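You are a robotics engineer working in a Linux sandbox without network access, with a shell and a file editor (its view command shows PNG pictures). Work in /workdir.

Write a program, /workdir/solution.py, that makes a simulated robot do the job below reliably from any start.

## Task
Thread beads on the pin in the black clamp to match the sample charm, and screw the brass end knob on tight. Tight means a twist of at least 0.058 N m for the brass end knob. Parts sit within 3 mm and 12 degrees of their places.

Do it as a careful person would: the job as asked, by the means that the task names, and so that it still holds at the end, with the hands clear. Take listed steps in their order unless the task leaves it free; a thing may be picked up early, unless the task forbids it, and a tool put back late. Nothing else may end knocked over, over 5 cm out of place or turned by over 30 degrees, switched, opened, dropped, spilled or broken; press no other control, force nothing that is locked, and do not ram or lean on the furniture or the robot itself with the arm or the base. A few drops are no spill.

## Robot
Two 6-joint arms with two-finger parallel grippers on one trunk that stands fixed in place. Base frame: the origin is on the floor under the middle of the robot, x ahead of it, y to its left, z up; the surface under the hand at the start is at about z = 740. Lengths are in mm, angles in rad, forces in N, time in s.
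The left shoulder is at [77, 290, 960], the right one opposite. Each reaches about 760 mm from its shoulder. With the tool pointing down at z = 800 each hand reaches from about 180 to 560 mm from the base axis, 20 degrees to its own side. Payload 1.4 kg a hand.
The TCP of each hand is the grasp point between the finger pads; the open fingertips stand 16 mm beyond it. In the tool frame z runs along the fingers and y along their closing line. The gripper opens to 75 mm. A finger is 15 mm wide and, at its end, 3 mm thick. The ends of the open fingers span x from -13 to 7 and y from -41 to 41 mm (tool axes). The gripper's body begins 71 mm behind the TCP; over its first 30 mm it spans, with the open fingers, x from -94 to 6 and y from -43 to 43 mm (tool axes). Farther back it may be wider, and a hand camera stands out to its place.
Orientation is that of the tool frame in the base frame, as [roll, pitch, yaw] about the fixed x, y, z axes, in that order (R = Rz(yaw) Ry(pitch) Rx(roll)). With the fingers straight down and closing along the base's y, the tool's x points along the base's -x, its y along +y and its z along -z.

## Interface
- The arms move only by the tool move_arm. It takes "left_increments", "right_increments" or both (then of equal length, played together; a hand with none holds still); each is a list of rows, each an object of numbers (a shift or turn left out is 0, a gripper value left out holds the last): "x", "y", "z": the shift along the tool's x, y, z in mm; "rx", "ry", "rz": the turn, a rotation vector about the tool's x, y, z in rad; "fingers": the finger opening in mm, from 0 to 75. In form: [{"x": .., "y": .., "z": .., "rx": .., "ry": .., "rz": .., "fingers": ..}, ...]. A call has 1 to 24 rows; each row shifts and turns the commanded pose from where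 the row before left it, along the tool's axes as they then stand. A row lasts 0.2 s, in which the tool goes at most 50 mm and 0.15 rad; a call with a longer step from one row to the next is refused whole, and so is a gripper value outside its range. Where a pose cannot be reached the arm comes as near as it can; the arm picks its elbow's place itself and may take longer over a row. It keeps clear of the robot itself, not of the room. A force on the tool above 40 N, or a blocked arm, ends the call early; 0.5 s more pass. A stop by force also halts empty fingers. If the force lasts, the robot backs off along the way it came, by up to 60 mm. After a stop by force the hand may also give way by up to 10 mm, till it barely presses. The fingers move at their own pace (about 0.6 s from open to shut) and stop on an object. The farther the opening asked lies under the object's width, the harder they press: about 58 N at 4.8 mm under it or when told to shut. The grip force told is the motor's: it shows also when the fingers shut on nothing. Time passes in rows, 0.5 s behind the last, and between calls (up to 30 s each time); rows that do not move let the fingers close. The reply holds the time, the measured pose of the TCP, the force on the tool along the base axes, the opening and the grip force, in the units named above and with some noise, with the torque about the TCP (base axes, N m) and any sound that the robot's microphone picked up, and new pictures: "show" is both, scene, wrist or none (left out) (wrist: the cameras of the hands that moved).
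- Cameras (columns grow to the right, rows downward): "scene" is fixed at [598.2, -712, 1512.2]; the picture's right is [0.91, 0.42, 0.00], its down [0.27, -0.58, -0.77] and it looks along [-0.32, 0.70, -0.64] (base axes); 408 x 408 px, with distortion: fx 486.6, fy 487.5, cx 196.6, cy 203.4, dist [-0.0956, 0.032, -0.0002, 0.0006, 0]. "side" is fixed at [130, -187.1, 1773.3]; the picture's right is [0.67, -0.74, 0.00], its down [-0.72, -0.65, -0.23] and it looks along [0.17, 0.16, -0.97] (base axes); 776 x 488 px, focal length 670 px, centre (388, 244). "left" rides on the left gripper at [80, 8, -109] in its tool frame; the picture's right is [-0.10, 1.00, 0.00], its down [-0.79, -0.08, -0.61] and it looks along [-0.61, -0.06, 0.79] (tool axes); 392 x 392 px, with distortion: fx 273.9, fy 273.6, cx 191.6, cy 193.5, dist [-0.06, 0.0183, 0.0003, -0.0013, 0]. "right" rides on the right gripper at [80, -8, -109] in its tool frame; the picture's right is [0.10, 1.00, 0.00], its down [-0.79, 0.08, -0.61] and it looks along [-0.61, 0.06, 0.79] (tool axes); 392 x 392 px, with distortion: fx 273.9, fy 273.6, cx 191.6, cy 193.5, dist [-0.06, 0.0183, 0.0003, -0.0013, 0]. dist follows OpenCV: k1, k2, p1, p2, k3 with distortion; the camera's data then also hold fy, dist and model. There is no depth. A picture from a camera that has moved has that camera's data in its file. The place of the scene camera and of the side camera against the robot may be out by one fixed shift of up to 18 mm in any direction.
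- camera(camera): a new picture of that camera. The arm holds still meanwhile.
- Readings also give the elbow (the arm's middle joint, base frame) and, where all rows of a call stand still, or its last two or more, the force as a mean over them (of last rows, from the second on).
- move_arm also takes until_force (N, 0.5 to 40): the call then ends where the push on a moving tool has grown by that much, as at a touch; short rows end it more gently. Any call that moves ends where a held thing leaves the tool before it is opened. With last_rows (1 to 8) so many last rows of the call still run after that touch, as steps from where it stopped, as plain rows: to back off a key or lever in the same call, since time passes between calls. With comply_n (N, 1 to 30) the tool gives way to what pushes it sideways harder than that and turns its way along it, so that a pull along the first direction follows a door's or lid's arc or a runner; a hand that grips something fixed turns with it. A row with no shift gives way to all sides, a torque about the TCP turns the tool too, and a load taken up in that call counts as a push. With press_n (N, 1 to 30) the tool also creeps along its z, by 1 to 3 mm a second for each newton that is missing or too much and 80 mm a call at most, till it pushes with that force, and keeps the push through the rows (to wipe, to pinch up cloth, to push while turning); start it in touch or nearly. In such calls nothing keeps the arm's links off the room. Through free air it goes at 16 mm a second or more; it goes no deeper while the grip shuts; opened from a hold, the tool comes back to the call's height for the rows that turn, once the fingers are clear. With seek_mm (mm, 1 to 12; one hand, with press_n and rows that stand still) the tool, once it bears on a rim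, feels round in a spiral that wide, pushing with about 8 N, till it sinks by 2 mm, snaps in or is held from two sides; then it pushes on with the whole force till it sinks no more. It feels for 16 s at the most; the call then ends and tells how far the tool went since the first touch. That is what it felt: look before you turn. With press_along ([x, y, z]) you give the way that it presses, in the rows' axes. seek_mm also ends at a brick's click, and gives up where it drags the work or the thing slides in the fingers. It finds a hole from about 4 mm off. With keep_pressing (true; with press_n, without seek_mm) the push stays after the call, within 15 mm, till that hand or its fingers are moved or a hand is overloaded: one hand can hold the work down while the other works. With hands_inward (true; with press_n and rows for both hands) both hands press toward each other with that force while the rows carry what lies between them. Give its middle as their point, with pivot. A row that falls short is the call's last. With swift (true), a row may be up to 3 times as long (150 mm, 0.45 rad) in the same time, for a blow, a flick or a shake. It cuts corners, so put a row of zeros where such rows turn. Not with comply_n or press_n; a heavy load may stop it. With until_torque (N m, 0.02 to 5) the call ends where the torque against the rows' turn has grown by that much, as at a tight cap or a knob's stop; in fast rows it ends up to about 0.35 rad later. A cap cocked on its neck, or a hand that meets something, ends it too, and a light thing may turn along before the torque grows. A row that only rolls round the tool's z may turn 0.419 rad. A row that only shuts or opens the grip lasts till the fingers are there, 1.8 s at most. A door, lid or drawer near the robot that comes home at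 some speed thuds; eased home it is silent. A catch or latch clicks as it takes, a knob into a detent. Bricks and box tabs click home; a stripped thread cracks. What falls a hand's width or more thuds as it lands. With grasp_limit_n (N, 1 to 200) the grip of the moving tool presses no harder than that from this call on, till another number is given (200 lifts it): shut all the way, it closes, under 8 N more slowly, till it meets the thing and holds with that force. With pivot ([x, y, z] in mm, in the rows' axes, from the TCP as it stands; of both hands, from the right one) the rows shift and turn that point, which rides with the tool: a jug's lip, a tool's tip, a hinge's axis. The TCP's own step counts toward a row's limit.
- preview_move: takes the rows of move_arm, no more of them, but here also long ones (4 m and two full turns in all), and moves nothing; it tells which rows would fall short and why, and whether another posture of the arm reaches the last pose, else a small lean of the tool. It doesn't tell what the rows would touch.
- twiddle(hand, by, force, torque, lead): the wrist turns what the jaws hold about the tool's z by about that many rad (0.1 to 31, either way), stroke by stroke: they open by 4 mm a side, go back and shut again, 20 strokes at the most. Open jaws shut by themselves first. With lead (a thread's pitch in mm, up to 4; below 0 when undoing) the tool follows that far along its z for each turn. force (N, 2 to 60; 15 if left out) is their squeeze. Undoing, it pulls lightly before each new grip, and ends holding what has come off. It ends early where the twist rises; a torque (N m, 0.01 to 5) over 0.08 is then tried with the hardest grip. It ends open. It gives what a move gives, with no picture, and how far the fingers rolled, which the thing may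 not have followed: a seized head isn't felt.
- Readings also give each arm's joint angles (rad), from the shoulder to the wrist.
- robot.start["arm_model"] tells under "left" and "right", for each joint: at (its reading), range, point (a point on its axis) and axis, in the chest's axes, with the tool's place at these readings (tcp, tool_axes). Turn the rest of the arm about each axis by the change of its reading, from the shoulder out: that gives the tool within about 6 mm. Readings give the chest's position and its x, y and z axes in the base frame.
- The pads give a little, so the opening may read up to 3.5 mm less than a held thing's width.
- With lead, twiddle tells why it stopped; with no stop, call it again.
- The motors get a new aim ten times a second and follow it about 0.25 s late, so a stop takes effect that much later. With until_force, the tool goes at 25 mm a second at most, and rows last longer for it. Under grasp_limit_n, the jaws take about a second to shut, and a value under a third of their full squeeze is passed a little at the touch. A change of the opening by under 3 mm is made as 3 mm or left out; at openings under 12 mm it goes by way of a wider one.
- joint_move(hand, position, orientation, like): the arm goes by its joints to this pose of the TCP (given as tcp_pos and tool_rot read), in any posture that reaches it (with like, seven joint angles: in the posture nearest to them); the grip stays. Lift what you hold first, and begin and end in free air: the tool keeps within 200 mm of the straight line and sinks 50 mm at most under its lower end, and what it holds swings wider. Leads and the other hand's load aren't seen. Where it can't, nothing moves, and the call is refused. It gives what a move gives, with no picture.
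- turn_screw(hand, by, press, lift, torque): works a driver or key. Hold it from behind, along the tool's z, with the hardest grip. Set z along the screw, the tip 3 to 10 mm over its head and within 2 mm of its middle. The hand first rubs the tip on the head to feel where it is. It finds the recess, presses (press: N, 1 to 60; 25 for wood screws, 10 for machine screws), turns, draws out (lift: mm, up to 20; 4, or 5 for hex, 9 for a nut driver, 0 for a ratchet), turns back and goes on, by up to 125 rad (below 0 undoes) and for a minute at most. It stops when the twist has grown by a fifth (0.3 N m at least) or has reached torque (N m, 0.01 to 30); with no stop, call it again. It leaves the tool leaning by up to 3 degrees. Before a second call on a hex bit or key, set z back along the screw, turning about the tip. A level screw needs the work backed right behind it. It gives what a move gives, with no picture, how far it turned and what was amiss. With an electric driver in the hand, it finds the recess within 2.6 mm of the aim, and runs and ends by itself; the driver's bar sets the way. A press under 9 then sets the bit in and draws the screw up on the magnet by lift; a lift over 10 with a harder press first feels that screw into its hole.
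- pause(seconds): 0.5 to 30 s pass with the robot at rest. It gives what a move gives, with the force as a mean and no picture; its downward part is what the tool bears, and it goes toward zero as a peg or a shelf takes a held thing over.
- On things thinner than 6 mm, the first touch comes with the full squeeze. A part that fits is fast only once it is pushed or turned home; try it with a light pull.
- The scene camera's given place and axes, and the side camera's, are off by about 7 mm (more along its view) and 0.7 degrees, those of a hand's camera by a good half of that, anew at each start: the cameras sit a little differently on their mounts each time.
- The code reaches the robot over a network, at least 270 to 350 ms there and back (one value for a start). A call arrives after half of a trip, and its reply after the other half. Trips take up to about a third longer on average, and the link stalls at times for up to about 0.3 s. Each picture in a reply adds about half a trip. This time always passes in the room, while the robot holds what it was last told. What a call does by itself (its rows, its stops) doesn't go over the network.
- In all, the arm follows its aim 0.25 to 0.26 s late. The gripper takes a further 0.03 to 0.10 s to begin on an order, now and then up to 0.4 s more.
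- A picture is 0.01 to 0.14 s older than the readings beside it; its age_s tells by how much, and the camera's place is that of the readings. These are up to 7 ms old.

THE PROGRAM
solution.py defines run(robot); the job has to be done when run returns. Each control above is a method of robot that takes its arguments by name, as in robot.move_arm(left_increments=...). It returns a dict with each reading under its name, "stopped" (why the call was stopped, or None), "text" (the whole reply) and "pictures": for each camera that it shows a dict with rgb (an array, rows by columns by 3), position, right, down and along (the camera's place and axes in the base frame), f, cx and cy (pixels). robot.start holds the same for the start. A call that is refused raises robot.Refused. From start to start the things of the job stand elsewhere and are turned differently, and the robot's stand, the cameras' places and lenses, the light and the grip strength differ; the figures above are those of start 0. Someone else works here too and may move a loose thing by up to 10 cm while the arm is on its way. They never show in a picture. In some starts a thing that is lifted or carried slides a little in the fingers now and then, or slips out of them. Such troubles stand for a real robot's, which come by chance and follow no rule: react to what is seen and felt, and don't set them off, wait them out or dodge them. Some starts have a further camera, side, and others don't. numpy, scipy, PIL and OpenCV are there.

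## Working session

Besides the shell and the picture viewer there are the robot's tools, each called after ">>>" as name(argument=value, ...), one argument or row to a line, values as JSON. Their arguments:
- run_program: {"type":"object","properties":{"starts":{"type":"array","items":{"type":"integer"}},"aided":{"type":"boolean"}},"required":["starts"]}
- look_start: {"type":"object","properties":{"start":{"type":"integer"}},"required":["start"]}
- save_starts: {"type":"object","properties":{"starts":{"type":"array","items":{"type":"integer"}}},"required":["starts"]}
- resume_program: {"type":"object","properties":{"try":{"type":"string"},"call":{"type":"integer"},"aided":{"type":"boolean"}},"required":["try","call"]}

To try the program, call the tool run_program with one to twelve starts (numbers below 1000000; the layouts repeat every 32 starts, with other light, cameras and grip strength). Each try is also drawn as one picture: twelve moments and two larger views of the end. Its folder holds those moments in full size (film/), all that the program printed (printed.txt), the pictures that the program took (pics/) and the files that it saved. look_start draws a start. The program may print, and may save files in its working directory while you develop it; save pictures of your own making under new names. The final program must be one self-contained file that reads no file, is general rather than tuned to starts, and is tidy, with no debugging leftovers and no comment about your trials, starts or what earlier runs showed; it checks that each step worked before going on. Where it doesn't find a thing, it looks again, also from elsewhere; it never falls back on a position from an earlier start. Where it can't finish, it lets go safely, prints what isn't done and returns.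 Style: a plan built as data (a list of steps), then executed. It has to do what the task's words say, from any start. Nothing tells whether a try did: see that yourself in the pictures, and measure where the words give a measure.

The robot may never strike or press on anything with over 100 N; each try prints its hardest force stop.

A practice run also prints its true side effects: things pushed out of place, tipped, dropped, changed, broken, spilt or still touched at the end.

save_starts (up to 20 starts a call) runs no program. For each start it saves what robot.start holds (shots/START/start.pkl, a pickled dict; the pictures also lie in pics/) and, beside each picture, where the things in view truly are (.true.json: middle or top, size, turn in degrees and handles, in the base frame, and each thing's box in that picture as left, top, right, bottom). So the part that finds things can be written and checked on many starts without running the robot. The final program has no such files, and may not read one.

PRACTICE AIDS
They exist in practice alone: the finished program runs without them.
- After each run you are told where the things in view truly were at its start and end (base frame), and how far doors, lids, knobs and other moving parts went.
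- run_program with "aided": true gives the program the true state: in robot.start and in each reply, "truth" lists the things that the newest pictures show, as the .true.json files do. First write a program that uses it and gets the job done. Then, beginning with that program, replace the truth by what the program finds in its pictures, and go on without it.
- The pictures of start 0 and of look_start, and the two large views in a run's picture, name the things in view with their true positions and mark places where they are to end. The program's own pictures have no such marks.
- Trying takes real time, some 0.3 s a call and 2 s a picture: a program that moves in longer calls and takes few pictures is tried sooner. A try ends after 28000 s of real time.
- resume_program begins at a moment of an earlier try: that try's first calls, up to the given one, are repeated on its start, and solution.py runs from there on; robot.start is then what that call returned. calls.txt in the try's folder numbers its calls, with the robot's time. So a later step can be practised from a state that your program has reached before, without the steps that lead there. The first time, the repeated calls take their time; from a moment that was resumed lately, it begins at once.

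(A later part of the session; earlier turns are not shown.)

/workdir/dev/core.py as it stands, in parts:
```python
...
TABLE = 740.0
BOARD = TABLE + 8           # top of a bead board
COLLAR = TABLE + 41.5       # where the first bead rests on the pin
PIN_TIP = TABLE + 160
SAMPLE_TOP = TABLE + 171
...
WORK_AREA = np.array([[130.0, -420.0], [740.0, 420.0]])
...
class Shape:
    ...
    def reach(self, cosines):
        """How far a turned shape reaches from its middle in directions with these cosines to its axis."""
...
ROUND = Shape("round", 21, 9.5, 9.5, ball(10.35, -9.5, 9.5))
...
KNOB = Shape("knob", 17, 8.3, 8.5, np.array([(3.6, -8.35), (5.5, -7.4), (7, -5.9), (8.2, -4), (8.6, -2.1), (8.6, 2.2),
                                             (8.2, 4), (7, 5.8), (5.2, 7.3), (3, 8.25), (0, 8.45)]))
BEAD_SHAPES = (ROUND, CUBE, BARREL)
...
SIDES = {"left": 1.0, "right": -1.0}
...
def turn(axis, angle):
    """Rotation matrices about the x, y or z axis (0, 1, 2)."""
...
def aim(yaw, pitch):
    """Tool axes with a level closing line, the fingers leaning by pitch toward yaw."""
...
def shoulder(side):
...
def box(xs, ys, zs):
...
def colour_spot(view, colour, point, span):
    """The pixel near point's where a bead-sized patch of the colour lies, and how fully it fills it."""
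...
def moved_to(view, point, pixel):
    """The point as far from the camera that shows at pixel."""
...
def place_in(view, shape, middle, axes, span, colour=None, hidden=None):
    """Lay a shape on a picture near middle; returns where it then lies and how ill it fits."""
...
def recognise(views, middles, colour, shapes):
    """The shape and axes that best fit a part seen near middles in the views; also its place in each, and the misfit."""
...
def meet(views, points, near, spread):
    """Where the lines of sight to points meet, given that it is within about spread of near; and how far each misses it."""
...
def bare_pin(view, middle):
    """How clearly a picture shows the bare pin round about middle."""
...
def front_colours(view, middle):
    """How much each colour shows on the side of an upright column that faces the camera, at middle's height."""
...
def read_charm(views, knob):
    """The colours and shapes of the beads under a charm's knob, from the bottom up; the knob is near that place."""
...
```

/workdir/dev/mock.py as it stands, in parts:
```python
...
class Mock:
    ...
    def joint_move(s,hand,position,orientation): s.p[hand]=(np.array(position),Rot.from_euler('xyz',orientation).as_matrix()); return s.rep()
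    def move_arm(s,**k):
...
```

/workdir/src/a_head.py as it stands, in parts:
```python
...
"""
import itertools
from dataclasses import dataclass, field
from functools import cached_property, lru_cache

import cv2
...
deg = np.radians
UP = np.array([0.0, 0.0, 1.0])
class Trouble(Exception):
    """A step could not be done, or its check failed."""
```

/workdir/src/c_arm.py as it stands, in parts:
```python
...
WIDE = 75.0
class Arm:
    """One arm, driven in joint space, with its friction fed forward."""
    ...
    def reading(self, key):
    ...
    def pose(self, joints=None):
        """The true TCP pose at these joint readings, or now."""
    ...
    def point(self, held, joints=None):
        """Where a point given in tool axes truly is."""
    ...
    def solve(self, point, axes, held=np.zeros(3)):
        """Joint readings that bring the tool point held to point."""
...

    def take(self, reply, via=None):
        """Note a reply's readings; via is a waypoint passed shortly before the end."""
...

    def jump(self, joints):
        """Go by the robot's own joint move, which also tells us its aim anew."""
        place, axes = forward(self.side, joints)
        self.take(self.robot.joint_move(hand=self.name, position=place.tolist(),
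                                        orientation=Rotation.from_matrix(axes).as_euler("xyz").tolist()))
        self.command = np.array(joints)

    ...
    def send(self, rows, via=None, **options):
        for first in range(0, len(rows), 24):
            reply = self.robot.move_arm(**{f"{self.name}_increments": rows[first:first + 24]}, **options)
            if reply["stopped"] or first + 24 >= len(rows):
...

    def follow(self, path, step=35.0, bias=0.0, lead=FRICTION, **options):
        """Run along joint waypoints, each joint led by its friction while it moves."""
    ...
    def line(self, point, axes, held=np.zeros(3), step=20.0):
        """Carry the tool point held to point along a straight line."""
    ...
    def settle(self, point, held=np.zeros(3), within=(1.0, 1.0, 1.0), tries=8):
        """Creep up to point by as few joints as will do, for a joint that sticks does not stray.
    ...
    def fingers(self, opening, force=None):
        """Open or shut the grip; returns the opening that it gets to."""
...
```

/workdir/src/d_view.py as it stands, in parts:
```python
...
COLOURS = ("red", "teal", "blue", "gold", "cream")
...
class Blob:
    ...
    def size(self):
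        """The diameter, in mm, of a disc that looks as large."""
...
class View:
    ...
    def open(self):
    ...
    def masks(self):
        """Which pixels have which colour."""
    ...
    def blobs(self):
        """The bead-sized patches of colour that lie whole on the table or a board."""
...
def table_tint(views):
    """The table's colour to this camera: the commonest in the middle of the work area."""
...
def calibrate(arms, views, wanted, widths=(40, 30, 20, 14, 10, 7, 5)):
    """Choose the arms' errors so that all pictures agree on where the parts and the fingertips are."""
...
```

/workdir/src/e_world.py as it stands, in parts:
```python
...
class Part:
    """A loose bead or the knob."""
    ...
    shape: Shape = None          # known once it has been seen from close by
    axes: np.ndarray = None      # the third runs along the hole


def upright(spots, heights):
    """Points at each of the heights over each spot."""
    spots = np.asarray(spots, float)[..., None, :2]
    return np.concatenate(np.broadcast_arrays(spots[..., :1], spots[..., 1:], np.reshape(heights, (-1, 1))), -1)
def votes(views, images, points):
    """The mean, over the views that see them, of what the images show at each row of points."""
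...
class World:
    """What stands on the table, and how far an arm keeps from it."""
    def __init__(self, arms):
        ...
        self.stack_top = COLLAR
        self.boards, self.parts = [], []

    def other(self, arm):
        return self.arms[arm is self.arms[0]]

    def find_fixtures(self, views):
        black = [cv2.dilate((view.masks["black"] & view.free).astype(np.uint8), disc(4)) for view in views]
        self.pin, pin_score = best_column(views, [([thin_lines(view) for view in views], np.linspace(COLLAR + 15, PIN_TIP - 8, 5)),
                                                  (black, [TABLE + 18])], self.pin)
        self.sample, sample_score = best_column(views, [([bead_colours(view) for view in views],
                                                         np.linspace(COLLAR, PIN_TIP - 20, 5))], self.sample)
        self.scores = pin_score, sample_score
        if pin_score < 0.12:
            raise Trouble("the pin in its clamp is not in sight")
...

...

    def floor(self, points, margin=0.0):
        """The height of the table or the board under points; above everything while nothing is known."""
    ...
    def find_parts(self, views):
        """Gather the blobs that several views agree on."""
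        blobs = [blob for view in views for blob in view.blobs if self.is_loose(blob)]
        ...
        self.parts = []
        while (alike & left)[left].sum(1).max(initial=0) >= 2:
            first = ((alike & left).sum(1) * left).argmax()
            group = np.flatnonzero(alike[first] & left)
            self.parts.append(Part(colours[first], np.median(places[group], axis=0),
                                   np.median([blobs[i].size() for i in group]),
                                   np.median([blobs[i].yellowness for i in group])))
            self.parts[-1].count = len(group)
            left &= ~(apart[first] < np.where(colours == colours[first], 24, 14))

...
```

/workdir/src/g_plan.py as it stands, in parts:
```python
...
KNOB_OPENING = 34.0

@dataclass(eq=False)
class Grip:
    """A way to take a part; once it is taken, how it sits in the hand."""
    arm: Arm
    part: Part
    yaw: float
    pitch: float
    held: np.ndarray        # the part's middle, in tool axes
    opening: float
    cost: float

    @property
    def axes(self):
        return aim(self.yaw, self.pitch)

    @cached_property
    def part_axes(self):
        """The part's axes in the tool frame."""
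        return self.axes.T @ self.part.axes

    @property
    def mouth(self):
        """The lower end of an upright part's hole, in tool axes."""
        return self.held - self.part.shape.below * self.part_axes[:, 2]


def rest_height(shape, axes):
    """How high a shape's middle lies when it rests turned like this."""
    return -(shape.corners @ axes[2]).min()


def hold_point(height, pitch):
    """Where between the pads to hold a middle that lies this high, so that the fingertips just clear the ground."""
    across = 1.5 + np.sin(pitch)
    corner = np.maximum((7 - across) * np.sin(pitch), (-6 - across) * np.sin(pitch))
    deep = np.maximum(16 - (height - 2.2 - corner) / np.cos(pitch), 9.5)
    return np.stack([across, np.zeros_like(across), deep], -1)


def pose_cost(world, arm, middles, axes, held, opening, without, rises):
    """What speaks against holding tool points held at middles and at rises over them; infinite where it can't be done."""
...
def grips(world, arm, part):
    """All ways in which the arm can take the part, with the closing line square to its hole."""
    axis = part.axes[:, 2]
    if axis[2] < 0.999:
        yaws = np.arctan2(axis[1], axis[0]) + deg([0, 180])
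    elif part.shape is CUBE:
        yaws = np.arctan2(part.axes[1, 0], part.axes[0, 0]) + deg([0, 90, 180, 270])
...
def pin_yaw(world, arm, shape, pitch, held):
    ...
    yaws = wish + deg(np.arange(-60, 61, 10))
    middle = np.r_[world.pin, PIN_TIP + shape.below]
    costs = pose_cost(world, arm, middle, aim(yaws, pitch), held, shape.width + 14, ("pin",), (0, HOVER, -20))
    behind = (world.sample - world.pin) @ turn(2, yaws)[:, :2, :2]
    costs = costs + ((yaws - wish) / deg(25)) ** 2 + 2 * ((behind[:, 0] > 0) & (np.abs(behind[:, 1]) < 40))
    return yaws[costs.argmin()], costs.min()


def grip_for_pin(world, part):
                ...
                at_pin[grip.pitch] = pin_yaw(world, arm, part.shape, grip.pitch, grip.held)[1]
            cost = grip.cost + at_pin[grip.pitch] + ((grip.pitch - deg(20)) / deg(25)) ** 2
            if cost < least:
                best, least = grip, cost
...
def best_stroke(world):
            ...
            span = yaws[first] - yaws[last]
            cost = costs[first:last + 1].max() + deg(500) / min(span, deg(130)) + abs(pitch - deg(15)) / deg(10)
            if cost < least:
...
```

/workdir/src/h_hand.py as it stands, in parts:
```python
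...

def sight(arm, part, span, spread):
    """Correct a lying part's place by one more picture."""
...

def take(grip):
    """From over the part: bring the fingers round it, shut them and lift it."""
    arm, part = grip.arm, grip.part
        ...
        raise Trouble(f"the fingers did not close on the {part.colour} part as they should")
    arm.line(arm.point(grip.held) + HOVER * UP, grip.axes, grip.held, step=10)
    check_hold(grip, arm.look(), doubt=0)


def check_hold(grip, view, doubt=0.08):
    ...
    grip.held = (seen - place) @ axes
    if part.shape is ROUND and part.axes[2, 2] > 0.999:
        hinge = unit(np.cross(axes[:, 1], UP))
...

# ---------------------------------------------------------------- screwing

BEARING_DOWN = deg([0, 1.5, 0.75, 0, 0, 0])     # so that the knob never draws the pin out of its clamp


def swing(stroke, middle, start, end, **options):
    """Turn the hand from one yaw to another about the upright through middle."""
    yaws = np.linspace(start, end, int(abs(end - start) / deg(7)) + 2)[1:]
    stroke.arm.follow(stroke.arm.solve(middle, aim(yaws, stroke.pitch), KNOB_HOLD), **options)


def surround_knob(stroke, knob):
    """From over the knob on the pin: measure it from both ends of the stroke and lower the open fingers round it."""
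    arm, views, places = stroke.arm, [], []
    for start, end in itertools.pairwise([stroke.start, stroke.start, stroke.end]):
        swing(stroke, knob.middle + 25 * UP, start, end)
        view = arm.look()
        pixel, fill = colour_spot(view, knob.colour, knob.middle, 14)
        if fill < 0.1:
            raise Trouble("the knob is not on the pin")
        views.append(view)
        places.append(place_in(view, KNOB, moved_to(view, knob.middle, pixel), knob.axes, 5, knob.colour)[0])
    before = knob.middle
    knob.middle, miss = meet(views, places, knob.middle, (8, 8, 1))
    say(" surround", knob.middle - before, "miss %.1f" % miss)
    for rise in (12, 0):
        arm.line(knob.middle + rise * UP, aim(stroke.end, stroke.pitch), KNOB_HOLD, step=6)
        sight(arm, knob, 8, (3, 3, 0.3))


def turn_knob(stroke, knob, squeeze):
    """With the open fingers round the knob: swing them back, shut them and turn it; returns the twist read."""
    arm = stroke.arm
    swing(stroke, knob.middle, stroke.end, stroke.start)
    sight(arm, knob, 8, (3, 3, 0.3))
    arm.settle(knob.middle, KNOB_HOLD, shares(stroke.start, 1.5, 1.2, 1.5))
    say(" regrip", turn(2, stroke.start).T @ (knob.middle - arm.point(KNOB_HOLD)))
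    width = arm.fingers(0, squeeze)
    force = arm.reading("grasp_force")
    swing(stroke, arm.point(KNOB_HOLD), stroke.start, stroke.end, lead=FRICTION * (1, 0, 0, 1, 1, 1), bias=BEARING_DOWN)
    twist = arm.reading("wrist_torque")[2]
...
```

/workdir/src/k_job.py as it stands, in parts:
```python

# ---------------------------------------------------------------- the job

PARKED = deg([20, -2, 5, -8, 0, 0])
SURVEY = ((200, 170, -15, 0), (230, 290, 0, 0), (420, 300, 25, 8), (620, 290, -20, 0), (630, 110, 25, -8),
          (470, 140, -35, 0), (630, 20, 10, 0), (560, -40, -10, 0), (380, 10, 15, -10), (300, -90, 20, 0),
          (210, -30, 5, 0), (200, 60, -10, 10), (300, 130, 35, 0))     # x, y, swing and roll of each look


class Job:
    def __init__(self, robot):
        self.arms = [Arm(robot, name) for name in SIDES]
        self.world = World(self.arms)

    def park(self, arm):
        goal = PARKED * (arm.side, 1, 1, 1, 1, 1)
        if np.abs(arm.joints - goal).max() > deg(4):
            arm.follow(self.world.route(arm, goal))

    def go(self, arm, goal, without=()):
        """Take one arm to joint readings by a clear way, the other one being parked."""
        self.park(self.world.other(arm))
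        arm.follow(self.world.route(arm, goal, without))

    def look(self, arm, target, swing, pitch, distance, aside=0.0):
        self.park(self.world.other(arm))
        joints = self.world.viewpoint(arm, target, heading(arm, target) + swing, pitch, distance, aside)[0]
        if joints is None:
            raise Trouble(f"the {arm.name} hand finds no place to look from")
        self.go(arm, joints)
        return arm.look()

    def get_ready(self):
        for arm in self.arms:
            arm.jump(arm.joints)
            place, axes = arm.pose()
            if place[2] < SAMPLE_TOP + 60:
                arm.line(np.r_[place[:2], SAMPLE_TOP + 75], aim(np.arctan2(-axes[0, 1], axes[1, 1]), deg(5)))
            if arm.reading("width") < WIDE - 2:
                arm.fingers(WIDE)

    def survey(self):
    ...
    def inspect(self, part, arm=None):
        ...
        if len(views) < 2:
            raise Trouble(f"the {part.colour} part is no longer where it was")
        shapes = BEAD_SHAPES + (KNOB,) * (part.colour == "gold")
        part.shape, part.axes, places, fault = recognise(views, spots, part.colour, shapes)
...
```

View /workdir/dev/m.png

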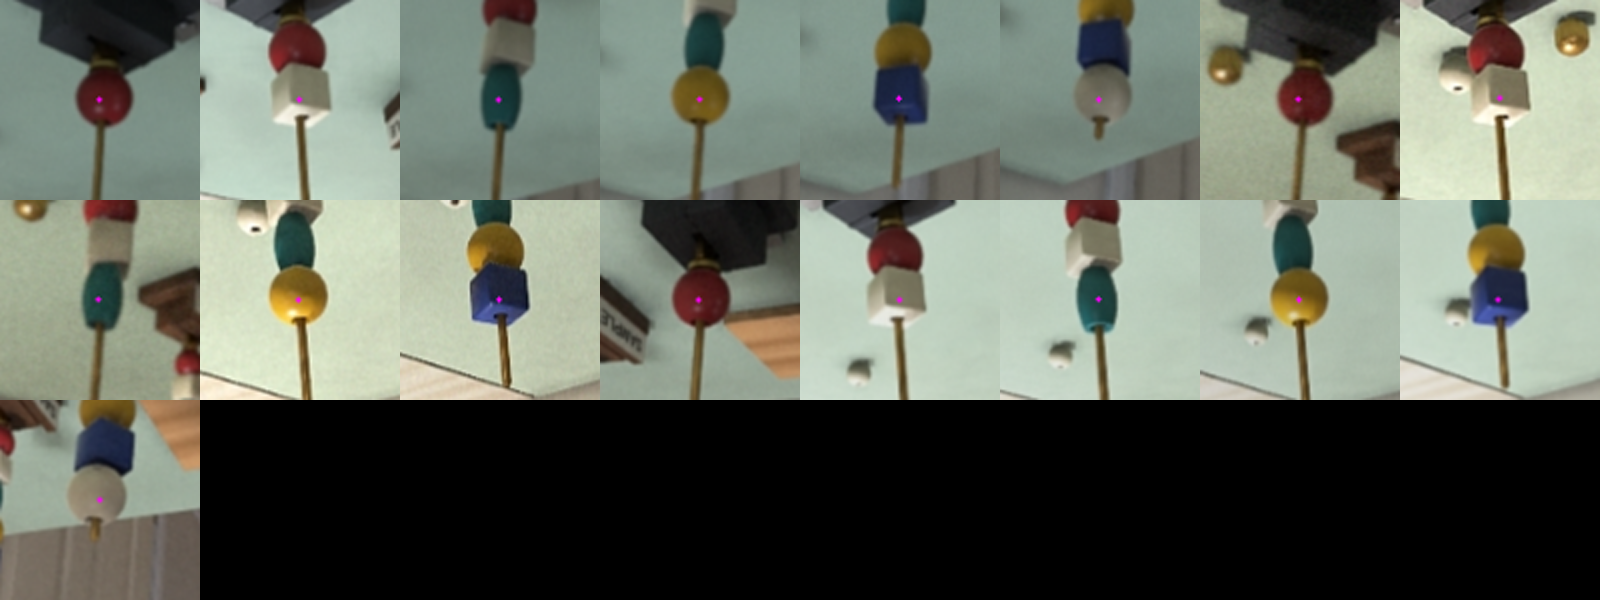

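```bash
cd /workdir && python - <<'E'
p='/workdir/src/e_world.py'; s=open(p).read()
s=s.replace('''    axes: np.ndarray = None      # the third runs along the hole
''','''    axes: np.ndarray = None      # the third runs along the hole

    @property
    def is_upright(self):
        return self.axes[2, 2] > 0.999
''')
s=s.replace('''        self.boards, self.parts = [], []
''','''        self.boards, self.parts = [], []
        self.bare_spots = np.zeros((0, 2))
''')
s=s.replace('''    def floor(self, points, margin=0.0):''','''    def find_bare_spots(self, views):
        """Places in the middle of the table that have nothing round them."""
        spots = box(np.arange(270, 571, 30), np.arange(-270, 271, 30), [TABLE])
        rings = spots[:, None] + np.vstack([radius * turn(2, deg(np.arange(0, 360, 30)))[:, :, 0] for radius in (12, 36)])
        bare = votes(views, [view.masks["table"] for view in views], rings) > 0.5
        self.bare_spots = spots[bare & (self.floor(rings, 5) == TABLE).all(1), :2]

    def free_spots(self, without):
        """The bare spots with the most room round them, now that parts may have come or gone."""
        things = [(self.pin, 60), (self.sample, 50)] + [(part.middle[:2], 10) for part in self.parts if part is not without]
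        room = np.min([np.linalg.norm(self.bare_spots - place, axis=1) - radius for place, radius in things], axis=0)
        return self.bare_spots[room > min(45, 0.8 * room.max(initial=0))]

    def floor(self, points, margin=0.0):''')
s=s.replace('''        """Gather the blobs that several views agree on."""''','''        """Gather the blobs that several views agree on, and note those that are not known yet."""''')
s=s.replace('''        self.parts = []
        while (alike & left)[left].sum(1).max(initial=0) >= 2:
            first = ((alike & left).sum(1) * left).argmax()
            group = np.flatnonzero(alike[first] & left)
            self.parts.append(Part(colours[first], np.median(places[group], axis=0),
                                   np.median([blobs[i].size() for i in group]),
                                   np.median([blobs[i].yellowness for i in group])))
            self.parts[-1].count = len(group)
''','''        while (alike & left)[left].sum(1).max(initial=0) >= 2:
            first = ((alike & left).sum(1) * left).argmax()
            group = np.flatnonzero(alike[first] & left)
            new = Part(colours[first], np.median(places[group], axis=0), np.median([blobs[i].size() for i in group]),
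                       np.median([blobs[i].yellowness for i in group]))
            if not any(part.colour == new.colour and np.linalg.norm(part.middle - new.middle) < 14 for part in self.parts):
                self.parts.append(new)
''')
s=s.replace("        self.scores = pin_score, sample_score\n","")
s=s.replace("\n\n\n\n# ------","\n\n\n# ------")
open(p,'w').write(s)

p='/workdir/src/d_view.py'; s=open(p).read(); open(p,'w').write(s.rstrip()+'\n')

p='/workdir/src/g_plan.py'; s=open(p).read()
s=s.replace('''    axis = part.axes[:, 2]
    if axis[2] < 0.999:
        yaws = np.arctan2(axis[1], axis[0]) + deg([0, 180])
''','''    if not part.is_upright:
        yaws = np.arctan2(part.axes[1, 2], part.axes[0, 2]) + deg([0, 180])
''')
s=s.replace('''    middle = np.r_[world.pin, PIN_TIP + shape.below]
    costs = pose_cost(world, arm, middle, aim(yaws, pitch), held, shape.width + 14, ("pin",), (0, HOVER, -20))
    behind = (world.sample - world.pin) @ turn(2, yaws)[:, :2, :2]
    costs = costs + ((yaws - wish) / deg(25)) ** 2 + 2 * ((behind[:, 0] > 0) & (np.abs(behind[:, 1]) < 40))
''','''    middle = np.r_[world.pin, PIN_TIP + shape.below]
    costs = pose_cost(world, arm, middle, aim(yaws, pitch), held, shape.width + 14, ("pin",), (0, HOVER, -20))
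    behind = (world.sample - world.pin) @ turn(2, yaws)[:, :2, :2]
    costs = costs + 2 * ((behind[:, 0] > 0) & (np.abs(behind[:, 1]) < 40))
    costs = costs + ((yaws - wish) / deg(25)) ** 2 + ((pitch - deg(20)) / deg(25)) ** 2
''')
s=s.replace("            cost = grip.cost + at_pin[grip.pitch] + ((grip.pitch - deg(20)) / deg(25)) ** 2\n","            cost = grip.cost + at_pin[grip.pitch]\n")
s=s.replace('''

@dataclass
class Stroke:''','''

@dataclass
class Berth:
    """Where on the table, and with the hand turned how, a held part is put down."""
    spot: np.ndarray
    yaw: float
    pitch: float
    cost: float


def berths(world, part):
    """For each arm and pitch, the best berth: one that is easy to reach, and from which the pin is easy to reach."""
    spots, shape, costs, yaws, onward = world.free_spots(part), part.shape, {}, {}, np.inf
    if not len(spots):
        raise Trouble("the table has no free spot")
    swings = deg(np.arange(-60, 61, 30))
    middles = np.repeat(np.c_[spots, np.full(len(spots), TABLE + shape.below)], len(swings), axis=0)
    for arm in world.arms:
        yaws[arm] = heading(arm, middles.T) + np.tile(swings, len(spots))
        for pitch in PITCHES:
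            held = hold_point(shape.below, pitch)
            costs[arm, pitch] = pose_cost(world, arm, middles, aim(yaws[arm], pitch), held, shape.width + 14, (part,), (0, HOVER))
            again = np.sort(costs[arm, pitch].reshape(len(spots), -1))[:, 1]
            onward = np.minimum(onward, again + pin_yaw(world, arm, shape, pitch, held)[1])
    found = {}
    for (arm, pitch), cost in costs.items():
        cost = cost + np.repeat(onward.clip(max=30), len(swings))
        found[arm, pitch] = Berth(middles[cost.argmin(), :2], yaws[arm][cost.argmin()], pitch, cost.min())
    return found


def best_berth(grip, options):
    """The berth that leaves the gripped part the most upright, and what speaks against it."""
    def cost(berth):
        tilt = np.arccos(np.clip(aim(0, berth.pitch)[2] @ grip.part_axes[:, 2], -1, 1))
        return berth.cost + tilt / deg(3)

    berth = min((options[grip.arm, pitch] for pitch in PITCHES), key=cost)
    return berth, cost(berth)


def grip_for_table(world, part):
    """The best grip with which to stand a part up, or to bring it nearer to hand."""
    options = berths(world, part)
    costs = {grip: grip.cost + best_berth(grip, options)[1] for arm in world.arms for grip in grips(world, arm, part)}
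    if min(costs.values(), default=np.inf) == np.inf:
        raise Trouble(f"neither hand can take the {part.colour} part where it lies")
    return min(costs, key=costs.get)


@dataclass
class Stroke:''')
s=s.replace("min(span, deg(130))","min(span, deg(150))")
open(p,'w').write(s)

p='/workdir/src/h_hand.py'; s=open(p).read()
s=s.replace("if part.shape is ROUND and part.axes[2, 2] > 0.999:","if part.shape is ROUND and part.is_upright:")
s=s[:s.index('# ---------------------------------------------------------------- screwing')]+'''# ---------------------------------------------------------------- screwing

BEARING_DOWN = deg([0, 0.4, 0.2, 0, 0, 0])      # so that the knob never draws the pin out of its clamp


def swing(stroke, middle, held, start, end, bias=0.0):
    """Turn the hand from one yaw to another about the upright through middle."""
    yaws = np.linspace(start, end, int(abs(end - start) / deg(7)) + 2)[1:]
    stroke.arm.follow(stroke.arm.solve(middle, aim(yaws, stroke.pitch), held), bias=bias)


def swing_back(stroke, knob, rise):
    """Take the open fingers back to the stroke's start, and measure the knob on the pin from both its ends."""
    views = [stroke.arm.look()]
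    swing(stroke, knob.middle + rise * UP, KNOB_HOLD, stroke.end, stroke.start)
    views.append(stroke.arm.look())
    pixels, fills = zip(*(colour_spot(view, knob.colour, knob.middle, 14) for view in views))
    if min(fills) < 0.2:
        raise Trouble("the knob is not on the pin")
    places = [place_in(view, KNOB, moved_to(view, knob.middle, pixel), knob.axes, 5, knob.colour)[0]
              for view, pixel in zip(views, pixels)]
    knob.middle, misses = meet(views, places, knob.middle, (6, 6, 1))
    say(" knob", knob.middle, "miss %.1f" % misses.max())


def turn_knob(stroke, knob, squeeze):
    """With the open fingers round the knob: shut them, turn it and let go; returns the twist read at the end."""
    arm = stroke.arm
    arm.settle(knob.middle, KNOB_HOLD, shares(stroke.start, 2.5, 1.8, 2))
    place, axes = arm.pose()
    held = (knob.middle - place) @ axes * (1, 0, 1)
    say(" regrip", turn(2, stroke.start).T @ (knob.middle - arm.point(KNOB_HOLD)))
    width = arm.fingers(0, squeeze)
    if abs(width - KNOB.width) > 2.5:
        raise Trouble("the fingers did not close on the knob as they should")
    force = arm.reading("grasp_force")
    swing(stroke, arm.point(held), held, stroke.start, stroke.end, BEARING_DOWN)
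    twist = arm.reading("wrist_torque")[2]
    say(" STROKE w %.1f %.1f f %.1f" % (width, arm.reading("width"), force), "twist", arm.reading("wrist_torque"), "lag", np.degrees(arm.command - arm.joints), arm.point(held) - knob.middle, arm.reading("mean force"), arm.reply.get("sound"))
    arm.fingers(KNOB_OPENING)
    return twist
'''
open(p,'w').write(s)

open('/workdir/src/k_job.py','w').write('''

# ---------------------------------------------------------------- the job

PARKED = deg([20, -2, 5, -8, 0, 0])
SURVEY = ((200, 170, -15, 0), (230, 290, 0, 0), (420, 300, 25, 8), (620, 290, -20, 0), (630, 110, 25, -8),
          (470, 140, -35, 0), (630, 20, 10, 0), (560, -40, -10, 0), (380, 10, 15, -10), (300, -90, 20, 0),
          (210, -30, 5, 0), (200, 60, -10, 10), (300, 130, 35, 0))     # x, y, swing and roll of each look
TIGHT = 0.058               # N m
ATTEMPTS = 5


class Job:
    """The steps of the job. Each checks its result, raises Trouble if it fails, and may then be tried again."""

    def __init__(self, robot):
        self.arms = [Arm(robot, name) for name in SIDES]
        self.world = World(self.arms)
        self.random = np.random.default_rng(0)
        self.beads = []             # the sample's colours and shapes, from the bottom up
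        self.grip = None            # of a part that must not be dropped
        self.lost_at = WORK_AREA.mean(0)
        self.is_retry = False

    # moving and looking

    def park(self, arm):
        goal = PARKED * (arm.side, 1, 1, 1, 1, 1)
        if np.abs(arm.joints - goal).max() > deg(4):
            arm.follow(self.world.route(arm, goal))

    def go(self, arm, goal, without=()):
        """Take one arm to joint readings by a clear way, the other one being parked."""
        self.park(self.world.other(arm))
        arm.follow(self.world.route(arm, goal, without))

    def look(self, arm, target, swing, pitch, distance, aside=0.0):
        """A picture of target; from a little elsewhere when a step is tried again."""
        self.park(self.world.other(arm))
        yaw = heading(arm, target) + swing + self.is_retry * deg(self.random.uniform(-25, 25))
        joints = self.world.viewpoint(arm, target, yaw, pitch, distance, aside)[0]
        if joints is None:
            raise Trouble(f"the {arm.name} hand finds no place to look from")
        self.go(arm, joints)
        return arm.look()

    def look_round(self, target, swings, pitch, distance, arm=None):
        """Pictures of target from several sides, by the arm that gets the best ones."""
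        def cost(arm):
            return np.linalg.norm(target - shoulder(arm.side)) / 100 + sum(
                self.world.viewpoint(arm, target, heading(arm, target) + swing, pitch, distance)[1] for swing in swings)

        arm = arm or min(self.arms, key=cost)
        return [self.look(arm, target, swing, pitch, distance) for swing in swings]

    def look_over(self, arm, near, within):
        """Pictures of the table from above, as far as it lies within so many mm of near."""
        return [self.look(arm, np.array([x, y * arm.side, TABLE]), deg(swing * arm.side), deg(-12), 330, deg(aside * arm.side))
                for x, y, swing, aside in SURVEY if np.hypot(x - near[0], y * arm.side - near[1]) < within]

    def withdraw(self, arm):
        """Open the fingers and lift the hand clear of what is round it."""
        place, axes = arm.pose()
        if arm.reading("width") < KNOB_OPENING - 3:
            arm.fingers(max(arm.reading("width") + 14, KNOB_OPENING))
        over_pin = self.world.pin is not None and np.linalg.norm(place[:2] - self.world.pin) < 35
        clear = PIN_TIP + 45 if over_pin else TABLE + 55
        if place[2] < clear - 5:
            arm.line(np.r_[place[:2], clear], axes, step=10)
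        if arm.reading("width") < WIDE - 2:
            arm.fingers(WIDE)

    # finding parts

    def inspect(self, part):
        """Look at a part from several sides to learn its shape, its axes and its place."""
        views = self.look_round(part.middle, deg([-50, 0, 50]), deg(5), 170)
        identify(self.world, part, views)
        if part.shape is KNOB or not part.is_upright:
            views += self.look_round(part.middle, deg([100, 35, -35, -100]), deg(25), 170, views[0].arm)
            identify(self.world, part, views)

    def locate(self, colour, shape):
        """The loose part of this colour and shape, freshly inspected."""
        def oddness(part):
            return (part.shape is not shape, (part.yellowness < 0.65) != (shape is KNOB) and colour == "gold",
                    part.middle[2] > BOARD + 5, -part.size)

        world = self.world
        for within in (0, 230, np.inf):
            world.find_parts([view for arm in self.arms for view in self.look_over(arm, self.lost_at, within)])
            for part in sorted((part for part in world.parts if part.colour == colour), key=oddness):
                if part.shape in (None, shape) or within == np.inf:
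                    try:
                        self.inspect(part)
                    except Missing:
                        self.lost_at = part.middle[:2]
                        world.parts.remove(part)
                        continue
                    if part.shape is shape:
                        return part
        raise Trouble(f"no {colour} {shape.name} part is to be found")

    # handling parts

    def pick(self, grip):
        arm, part = grip.arm, grip.part
        self.park(self.world.other(arm))
        arm.fingers(grip.opening)
        self.go(arm, arm.solve(part.middle + HOVER * UP, grip.axes, grip.held), without=(part,))
        grasp(grip)
        self.world.parts.remove(part)
        self.grip = grip
        arm.line(arm.point(grip.held) + HOVER * UP, grip.axes, grip.held, step=10)
        check_hold(grip, arm.look(), doubt=0)

    def put_down(self, grip):
        """Stand the held part on a free spot of the table, as upright as the hand can turn it."""
        arm, part = grip.arm, grip.part
        berth, cost = best_berth(grip, berths(self.world, part))
        if cost == np.inf:
            raise Trouble("there is no place to put the part down")
        axes = aim(berth.yaw, berth.pitch)
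        middle = np.r_[berth.spot, TABLE + rest_height(part.shape, axes @ grip.part_axes)]
        say(" berth", berth.spot, np.degrees([berth.yaw, berth.pitch]), "tilt %.0f" % np.degrees(np.arccos((axes @ grip.part_axes)[2, 2])))
        self.go(arm, arm.solve(middle + HOVER * UP, axes, grip.held))
        check_hold(grip, arm.look())
        arm.line(middle + 7 * UP, axes, grip.held, step=8)
        touch_down(arm, middle, grip.held)
        self.grip = None
        part.middle = np.r_[arm.point(grip.held)[:2], middle[2]]
        self.world.parts.append(part)
        self.withdraw(arm)

    def fetch(self, colour, shape):
        """Take a part so that it can be set on the pin; one that lies ill for that is first put down elsewhere."""
        for _ in range(5):
            part = self.locate(colour, shape)
            grip = grip_for_pin(self.world, part) if part.is_upright else None
            self.pick(grip or grip_for_table(self.world, part))
            if grip:
                return grip
            self.put_down(self.grip)
        raise Trouble(f"the {colour} part cannot be stood up within reach")

    def set_on_pin(self, grip, depth):
        """Line the held part's hole up with the pin, and lower it till the pin is depth deep in it."""
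        arm, world = grip.arm, self.world
        lineup = Lineup(world, grip, pin_yaw(world, arm, grip.part.shape, grip.pitch, grip.held)[0])
        self.go(arm, arm.solve(lineup.tip + HOVER * UP, lineup.axes, grip.mouth))
        for angle, offset in itertools.product(WATCH, (0, 0.9, -0.9)):
            lineup.stand_off()
            if offset == 0:
                lineup.watch_from(angle)
            lineup.line_up(offset)
            if lineup.enter(depth):
                self.grip = None
                self.park(lineup.watcher)
                return lineup
        raise Trouble("the pin does not go into the hole")

    def is_threaded(self, colour, shape):
        """Whether a bead hides the pin where the next one belongs."""
        middle = np.r_[self.world.pin, self.world.stack_top + shape.below]
        views = self.look_round(middle, deg([-20, 20]), deg(35), 200)
        say(" threaded?", [round(bare_pin(view, middle), 2) for view in views], [front_colours(view, middle) for view in views])
        return all(bare_pin(view, middle) < 0.8 or front_colours(view, middle)[COLOURS.index(colour)] > 0.75 for view in views)

    def knob_on_pin(self):
        """The knob, if it sits on the pin's tip."""
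        top = np.r_[self.world.pin, PIN_TIP + 2]
        views = self.look_round(top, deg([-30, 30]), deg(30), 200)
        pixels, fills = zip(*(colour_spot(view, "gold", top, 14) for view in views))
        say(" knob on pin?", fills)
        if min(fills) < 0.25:
            return None
        middle = meet(views, [moved_to(view, top, pixel) for view, pixel in zip(views, pixels)], top, (5, 5, 3))[0]
        return Part("gold", middle, shape=KNOB, axes=np.eye(3))

    def read_column(self, spot):
        """The beads of the charm that stands at spot."""
        views = self.look_round(np.r_[spot, (COLLAR + SAMPLE_TOP) / 2], deg([-45, -15, 15, 45]), deg(35), 210)
        return read_charm(views, np.r_[spot, SAMPLE_TOP - KNOB.above])

    # the steps

    def get_ready(self):
        for arm in self.arms:
            arm.jump(arm.joints)
            place, axes = arm.pose()
            if place[2] < SAMPLE_TOP + 60:
                arm.line(np.r_[place[:2], SAMPLE_TOP + 75], aim(np.arctan2(-axes[0, 1], axes[1, 1]), deg(5)))
            self.withdraw(arm)

    def survey(self):
        """Look over the table with both hands, learn the arms' errors and find the things."""
        world, views = self.world, []
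        world.pin = world.sample = None
        for arm in self.arms:
            own = self.look_over(arm, self.lost_at, np.inf)
            arm.table_tint = table_tint(own)
            views += own
        calibrate(self.arms, views, lambda blob: True)
        world.find_fixtures(views)
        calibrate(self.arms, views, world.is_loose, (7, 5, 4, 3, 3))
        world.find_fixtures(views)
        world.find_boards(views)
        world.find_bare_spots(views)
        world.find_parts(views)

    def read_sample(self):
        self.beads = self.read_column(self.world.sample)
        say("sample", [(colour, shape.name) for colour, shape in self.beads])
        if not 0 < PIN_TIP - COLLAR - sum(shape.below + shape.above for _, shape in self.beads) < 12:
            raise Trouble("the beads read off the sample would not fill the pin")

    def thread(self, colour, shape):
        world = self.world
        if not (self.is_retry and self.is_threaded(colour, shape)):
            grip = self.fetch(colour, shape)
            lineup = self.set_on_pin(grip, 10)
            depth = min(PIN_TIP - world.stack_top - 7, 55)
            grip.arm.line(lineup.tip - depth * UP, lineup.axes, grip.mouth, step=8)
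            grip.arm.fingers(shape.width + 22)
            self.withdraw(grip.arm)
            if not self.is_threaded(colour, shape):
                raise Trouble("the bead is not on the pin")
        world.stack_top += shape.below + shape.above

    def seat_knob(self):
        """The knob on the pin's tip, where it is put unless it is there."""
        knob = self.knob_on_pin() if self.is_retry else None
        if knob is None:
            grip = self.fetch("gold", KNOB)
            self.set_on_pin(grip, 3.5)
            self.withdraw(grip.arm)
            knob = self.knob_on_pin()
        if knob is None:
            raise Trouble("the knob did not stay on the pin")
        return knob

    def surround(self, knob):
        """Bring a hand's open fingers round the knob on the pin, at the start of the stroke that is returned."""
        for arm in self.arms:
            self.park(arm)
        stroke = best_stroke(self.world)
        arm = stroke.arm
        arm.fingers(KNOB_OPENING)
        self.go(arm, arm.solve(knob.middle + 25 * UP, aim(stroke.end, stroke.pitch), KNOB_HOLD), without=("pin",))
        swing_back(stroke, knob, 25)
        for rise in (12, 1):
            arm.line(knob.middle + rise * UP, aim(stroke.start, stroke.pitch), KNOB_HOLD, step=6)
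            sight(arm, knob, 8, (2, 2, 1))
        return stroke

    def screw_on_knob(self):
        knob = self.seat_knob()
        stroke = self.surround(knob)
        for _ in range(40):
            turn_knob(stroke, knob, SQUEEZE)
            swing_back(stroke, knob, 0)
        self.withdraw(stroke.arm)

    def check_charm(self):
        if self.read_column(self.world.pin) != self.beads:
            raise Trouble("the charm does not look like the sample")

    def clear_hands(self):
        for arm in self.arms:
            self.withdraw(arm)
            self.park(arm)

    def recover(self):
        """After trouble: put down what is held, and take the hands away."""
        grip = self.grip
        if grip:
            arm = grip.arm
            self.lost_at = arm.pose()[0][:2]
            with suppress(Trouble):
                if arm.reading("width") > grip.part.shape.width - 4:
                    place, axes = arm.pose()
                    arm.line(place + 25 * UP, axes, step=8)
                    self.put_down(grip)
            self.grip = None
        for arm in self.arms:
            with suppress(Trouble):
                self.withdraw(arm)
            with suppress(Trouble):
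                self.park(arm)


# ---------------------------------------------------------------- the plan

@dataclass
class Step:
    name: str
    action: Callable
    arguments: tuple = ()


def preparation(job):
    return [Step("get the hands ready", job.get_ready),
            Step("find the things on the table", job.survey),
            Step("read the sample charm", job.read_sample)]


def assembly(job):
    return [*(Step(f"thread the {colour} {shape.name} bead", job.thread, (colour, shape)) for colour, shape in job.beads),
            Step("screw the end knob on tight", job.screw_on_knob),
            Step("compare the charm with the sample", job.check_charm),
            Step("take the hands clear", job.clear_hands)]


def execute(job, plan):
    """Carry out the steps in order; returns the names of those left undone."""
    for index, step in enumerate(plan):
        for attempt in range(ATTEMPTS):
            job.is_retry = attempt > 0
            try:
                step.action(*step.arguments)
                break
            except Trouble as trouble:
                print(f"Trouble at the step '{step.name}': {trouble}.")
                job.recover()
        else:
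            return [step.name for step in plan[index:]]
    return []


def run(robot):
    job = Job(robot)
    undone = execute(job, preparation(job))
    undone = undone + ["make the charm"] if undone else execute(job, assembly(job))
    print("Not done: " + "; ".join(undone) + "." if undone else "The charm matches the sample and its knob is tight.")
''')

p='/workdir/src/a_head.py'; s=open(p).read()
s=s.replace("import itertools\n","import itertools\nfrom collections.abc import Callable\nfrom contextlib import suppress\n")
s=s.rstrip()+'''


class Missing(Trouble):
    """A part is not where it was seen."""
'''
open(p,'w').write(s)

p='/workdir/src/h_hand.py'; s=open(p).read()
s=s.replace('''def sight(arm, part, span, spread):''','''def identify(world, part, views):
    """Learn a lying part's shape, axes and place from pictures of it, leaving out those that disagree."""
    spots = {view: colour_spot(view, part.colour, part.middle, 14) for view in views}
    views = [view for view in views if spots[view][1] > 0.1]
    while len(views) >= 2:
        shape, axes, places, fault = recognise(views, [moved_to(view, part.middle, spots[view][0]) for view in views],
                                               part.colour, BEAD_SHAPES + (KNOB,) * (part.colour == "gold"))
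        height = world.floor(part.middle[None])[0] + rest_height(shape, axes)
        middle, misses = meet(views, places, np.r_[part.middle[:2], height], (10, 10, 0.5))
        say("identify", views[0].arm.name, part.colour, shape.name, middle, "tilt %.0f fault %.2f" % (np.degrees(np.arccos(axes[2, 2])), fault), misses)
        if fault < 0.45 and misses.max() < 3 + 0.5 * len(views):
            part.shape, part.axes, part.middle = shape, axes, middle
            return
        del views[misses.argmax()]
    raise Missing(f"the {part.colour} part is no longer where it was")


def sight(arm, part, span, spread):''')
s=s.replace('''        raise Trouble(f"the {part.colour} part is no longer where it was")
    place, fault''','''        raise Missing(f"the {part.colour} part is no longer where it was")
    place, fault''')
s=s.replace('''def take(grip):
    """From over the part: bring the fingers round it, shut them and lift it."""''','''def grasp(grip):
    """From over the part: bring the fingers round it and shut them."""''')
s=s.replace('''    arm.line(arm.point(grip.held) + HOVER * UP, grip.axes, grip.held, step=10)
    check_hold(grip, arm.look(), doubt=0)
''','')
s=s.replace('''    if part.shape is ROUND and part.is_upright:
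''','''    if part.shape is ROUND and axes[2] @ grip.part_axes[:, 2] > np.cos(deg(20)) and part.is_upright:
''')
open(p,'w').write(s)

p='/workdir/src/c_arm.py'; s=open(p).read()
s=s.replace('''    def take(self, reply, via=None):''','''    def call(self, control, **arguments):
        try:
            return getattr(self.robot, control)(**arguments)
        except self.robot.Refused as refusal:
            self.command = self.joints
            raise Trouble(f"the {self.name} arm refused: {refusal}") from refusal

    def take(self, reply, via=None):''')
s=s.replace('''        self.take(self.robot.joint_move(hand=self.name, position=place.tolist(),
                                        orientation=Rotation.from_matrix(axes).as_euler("xyz").tolist()))''','''        self.take(self.call("joint_move", hand=self.name, position=place.tolist(),
                            orientation=Rotation.from_matrix(axes).as_euler("xyz").tolist()))''')
s=s.replace('''reply = self.robot.move_arm(**{f''','''reply = self.call("move_arm", **{f''')
open(p,'w').write(s)
E
sh dev/lint.sh; cat dev/mock.py; cat dev/t41.py
```

```text
"""dry run of a trial program against a robot that only follows its commands"""
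import sys, importlib.util, os, pickle
sys.path.insert(0,'/workdir/dev')
from kin import *
class Mock:
    class Refused(Exception): pass
    def __init__(s,n):
        s.start=pickle.load(open(f'/workdir/shots/{n}/start.pkl','rb')); s.p={h:pose(s.start,h) for h in SIDE}; s.n=0
        import data; s.start['truth']=list(data.truth(n).values())
    def rep(s):
        s.n+=1; r=dict(s.start); r['stopped']=None
        for h in SIDE: r[h+'_tcp_pos']=list(s.p[h][0]); r[h+'_tool_rot']=list(Rot.from_matrix(s.p[h][1]).as_euler('xyz')); r[h+'_mean force']=[0,0,0]
        return r
    def joint_move(s,hand,position,orientation): s.p[hand]=(np.array(position),Rot.from_euler('xyz',orientation).as_matrix()); return s.rep()
    def move_arm(s,**k):
        for h in SIDE:
            rows=k.get(h+'_increments')
            if rows is None: continue
            assert 1<=len(rows)<=24
            for w in rows:
                p,R=s.p[h]; d=np.array([w.get(c,0) for c in 'xyz']); v=np.array([w.get(c,0) for c in ('rx','ry','rz')])
                assert np.linalg.norm(d)<=50 and np.linalg.norm(v)<=0.15,(d,v)
                s.p[h]=(p+R@d,R@Rot.from_rotvec(v).as_matrix())
        return s.rep()
    def camera(s,**k): return s.rep()
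    def pause(s,**k): return s.rep()
    def preview_move(s,**k): return s.rep()
if __name__=='__main__':
    sp=importlib.util.spec_from_file_location('sol','/workdir/solution.py'); m=importlib.util.module_from_spec(sp); sp.loader.exec_module(m)
    os.makedirs('/tmp/mock',exist_ok=True); os.chdir('/tmp/mock')
    for n in sys.argv[1:]:
        r=Mock(int(n)); m.run(r); print('mock',n,'calls',r.n)
# watcher feasibility on the true layouts
from t25 import *
import core as C
print(len(C.hand_points(20)))
import sys
for s in map(int,sys.argv[1:]):
    W,P=world(s)
    if W is None: continue
    out=[]; t=time.process_time()
    for n in NEED[::2]:
        if n not in P: continue
        for a in W.arms: a.joints=C.PARKED*(a.side,1,1,1,1,1); a.opening=75
        g=C.grip_for_pin(W,P[n])
        if not g: out.append('none'); continue
        a=g.arm; o=W.other(a); yaw=C.pin_yaw(W,a,P[n].shape,g.pitch,g.held)[0]; tip=np.r_[W.pin,900]
        a.joints=a.solve(tip+18*C.UP,C.aim(yaw,g.pitch),g.mouth); a.opening=20
        j,c=W.viewpoint(o,tip+10*C.UP,yaw+a.side*C.WATCH[0],C.deg(40),230,leeway=C.deg(18))
        if j is None: out.append('%s nowatch'%a.name[0]); continue
        r=tip-o.camera(j)[0]
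        try: k=len(W.route(o,j))
        except C.Trouble: k=-1
        out.append('%s p%2.0f y%4.0f az%4.0f el%3.0f d%3.0f r%d'%(a.name[0],np.degrees(g.pitch),np.degrees(yaw),a.side*np.degrees(C.wrap(np.arctan2(r[1],r[0])-yaw)),np.degrees(np.arcsin(-C.unit(r)[2])),np.linalg.norm(r),k))
    print(s,' | '.join(out),'%.1fs'%(time.process_time()-t))
```

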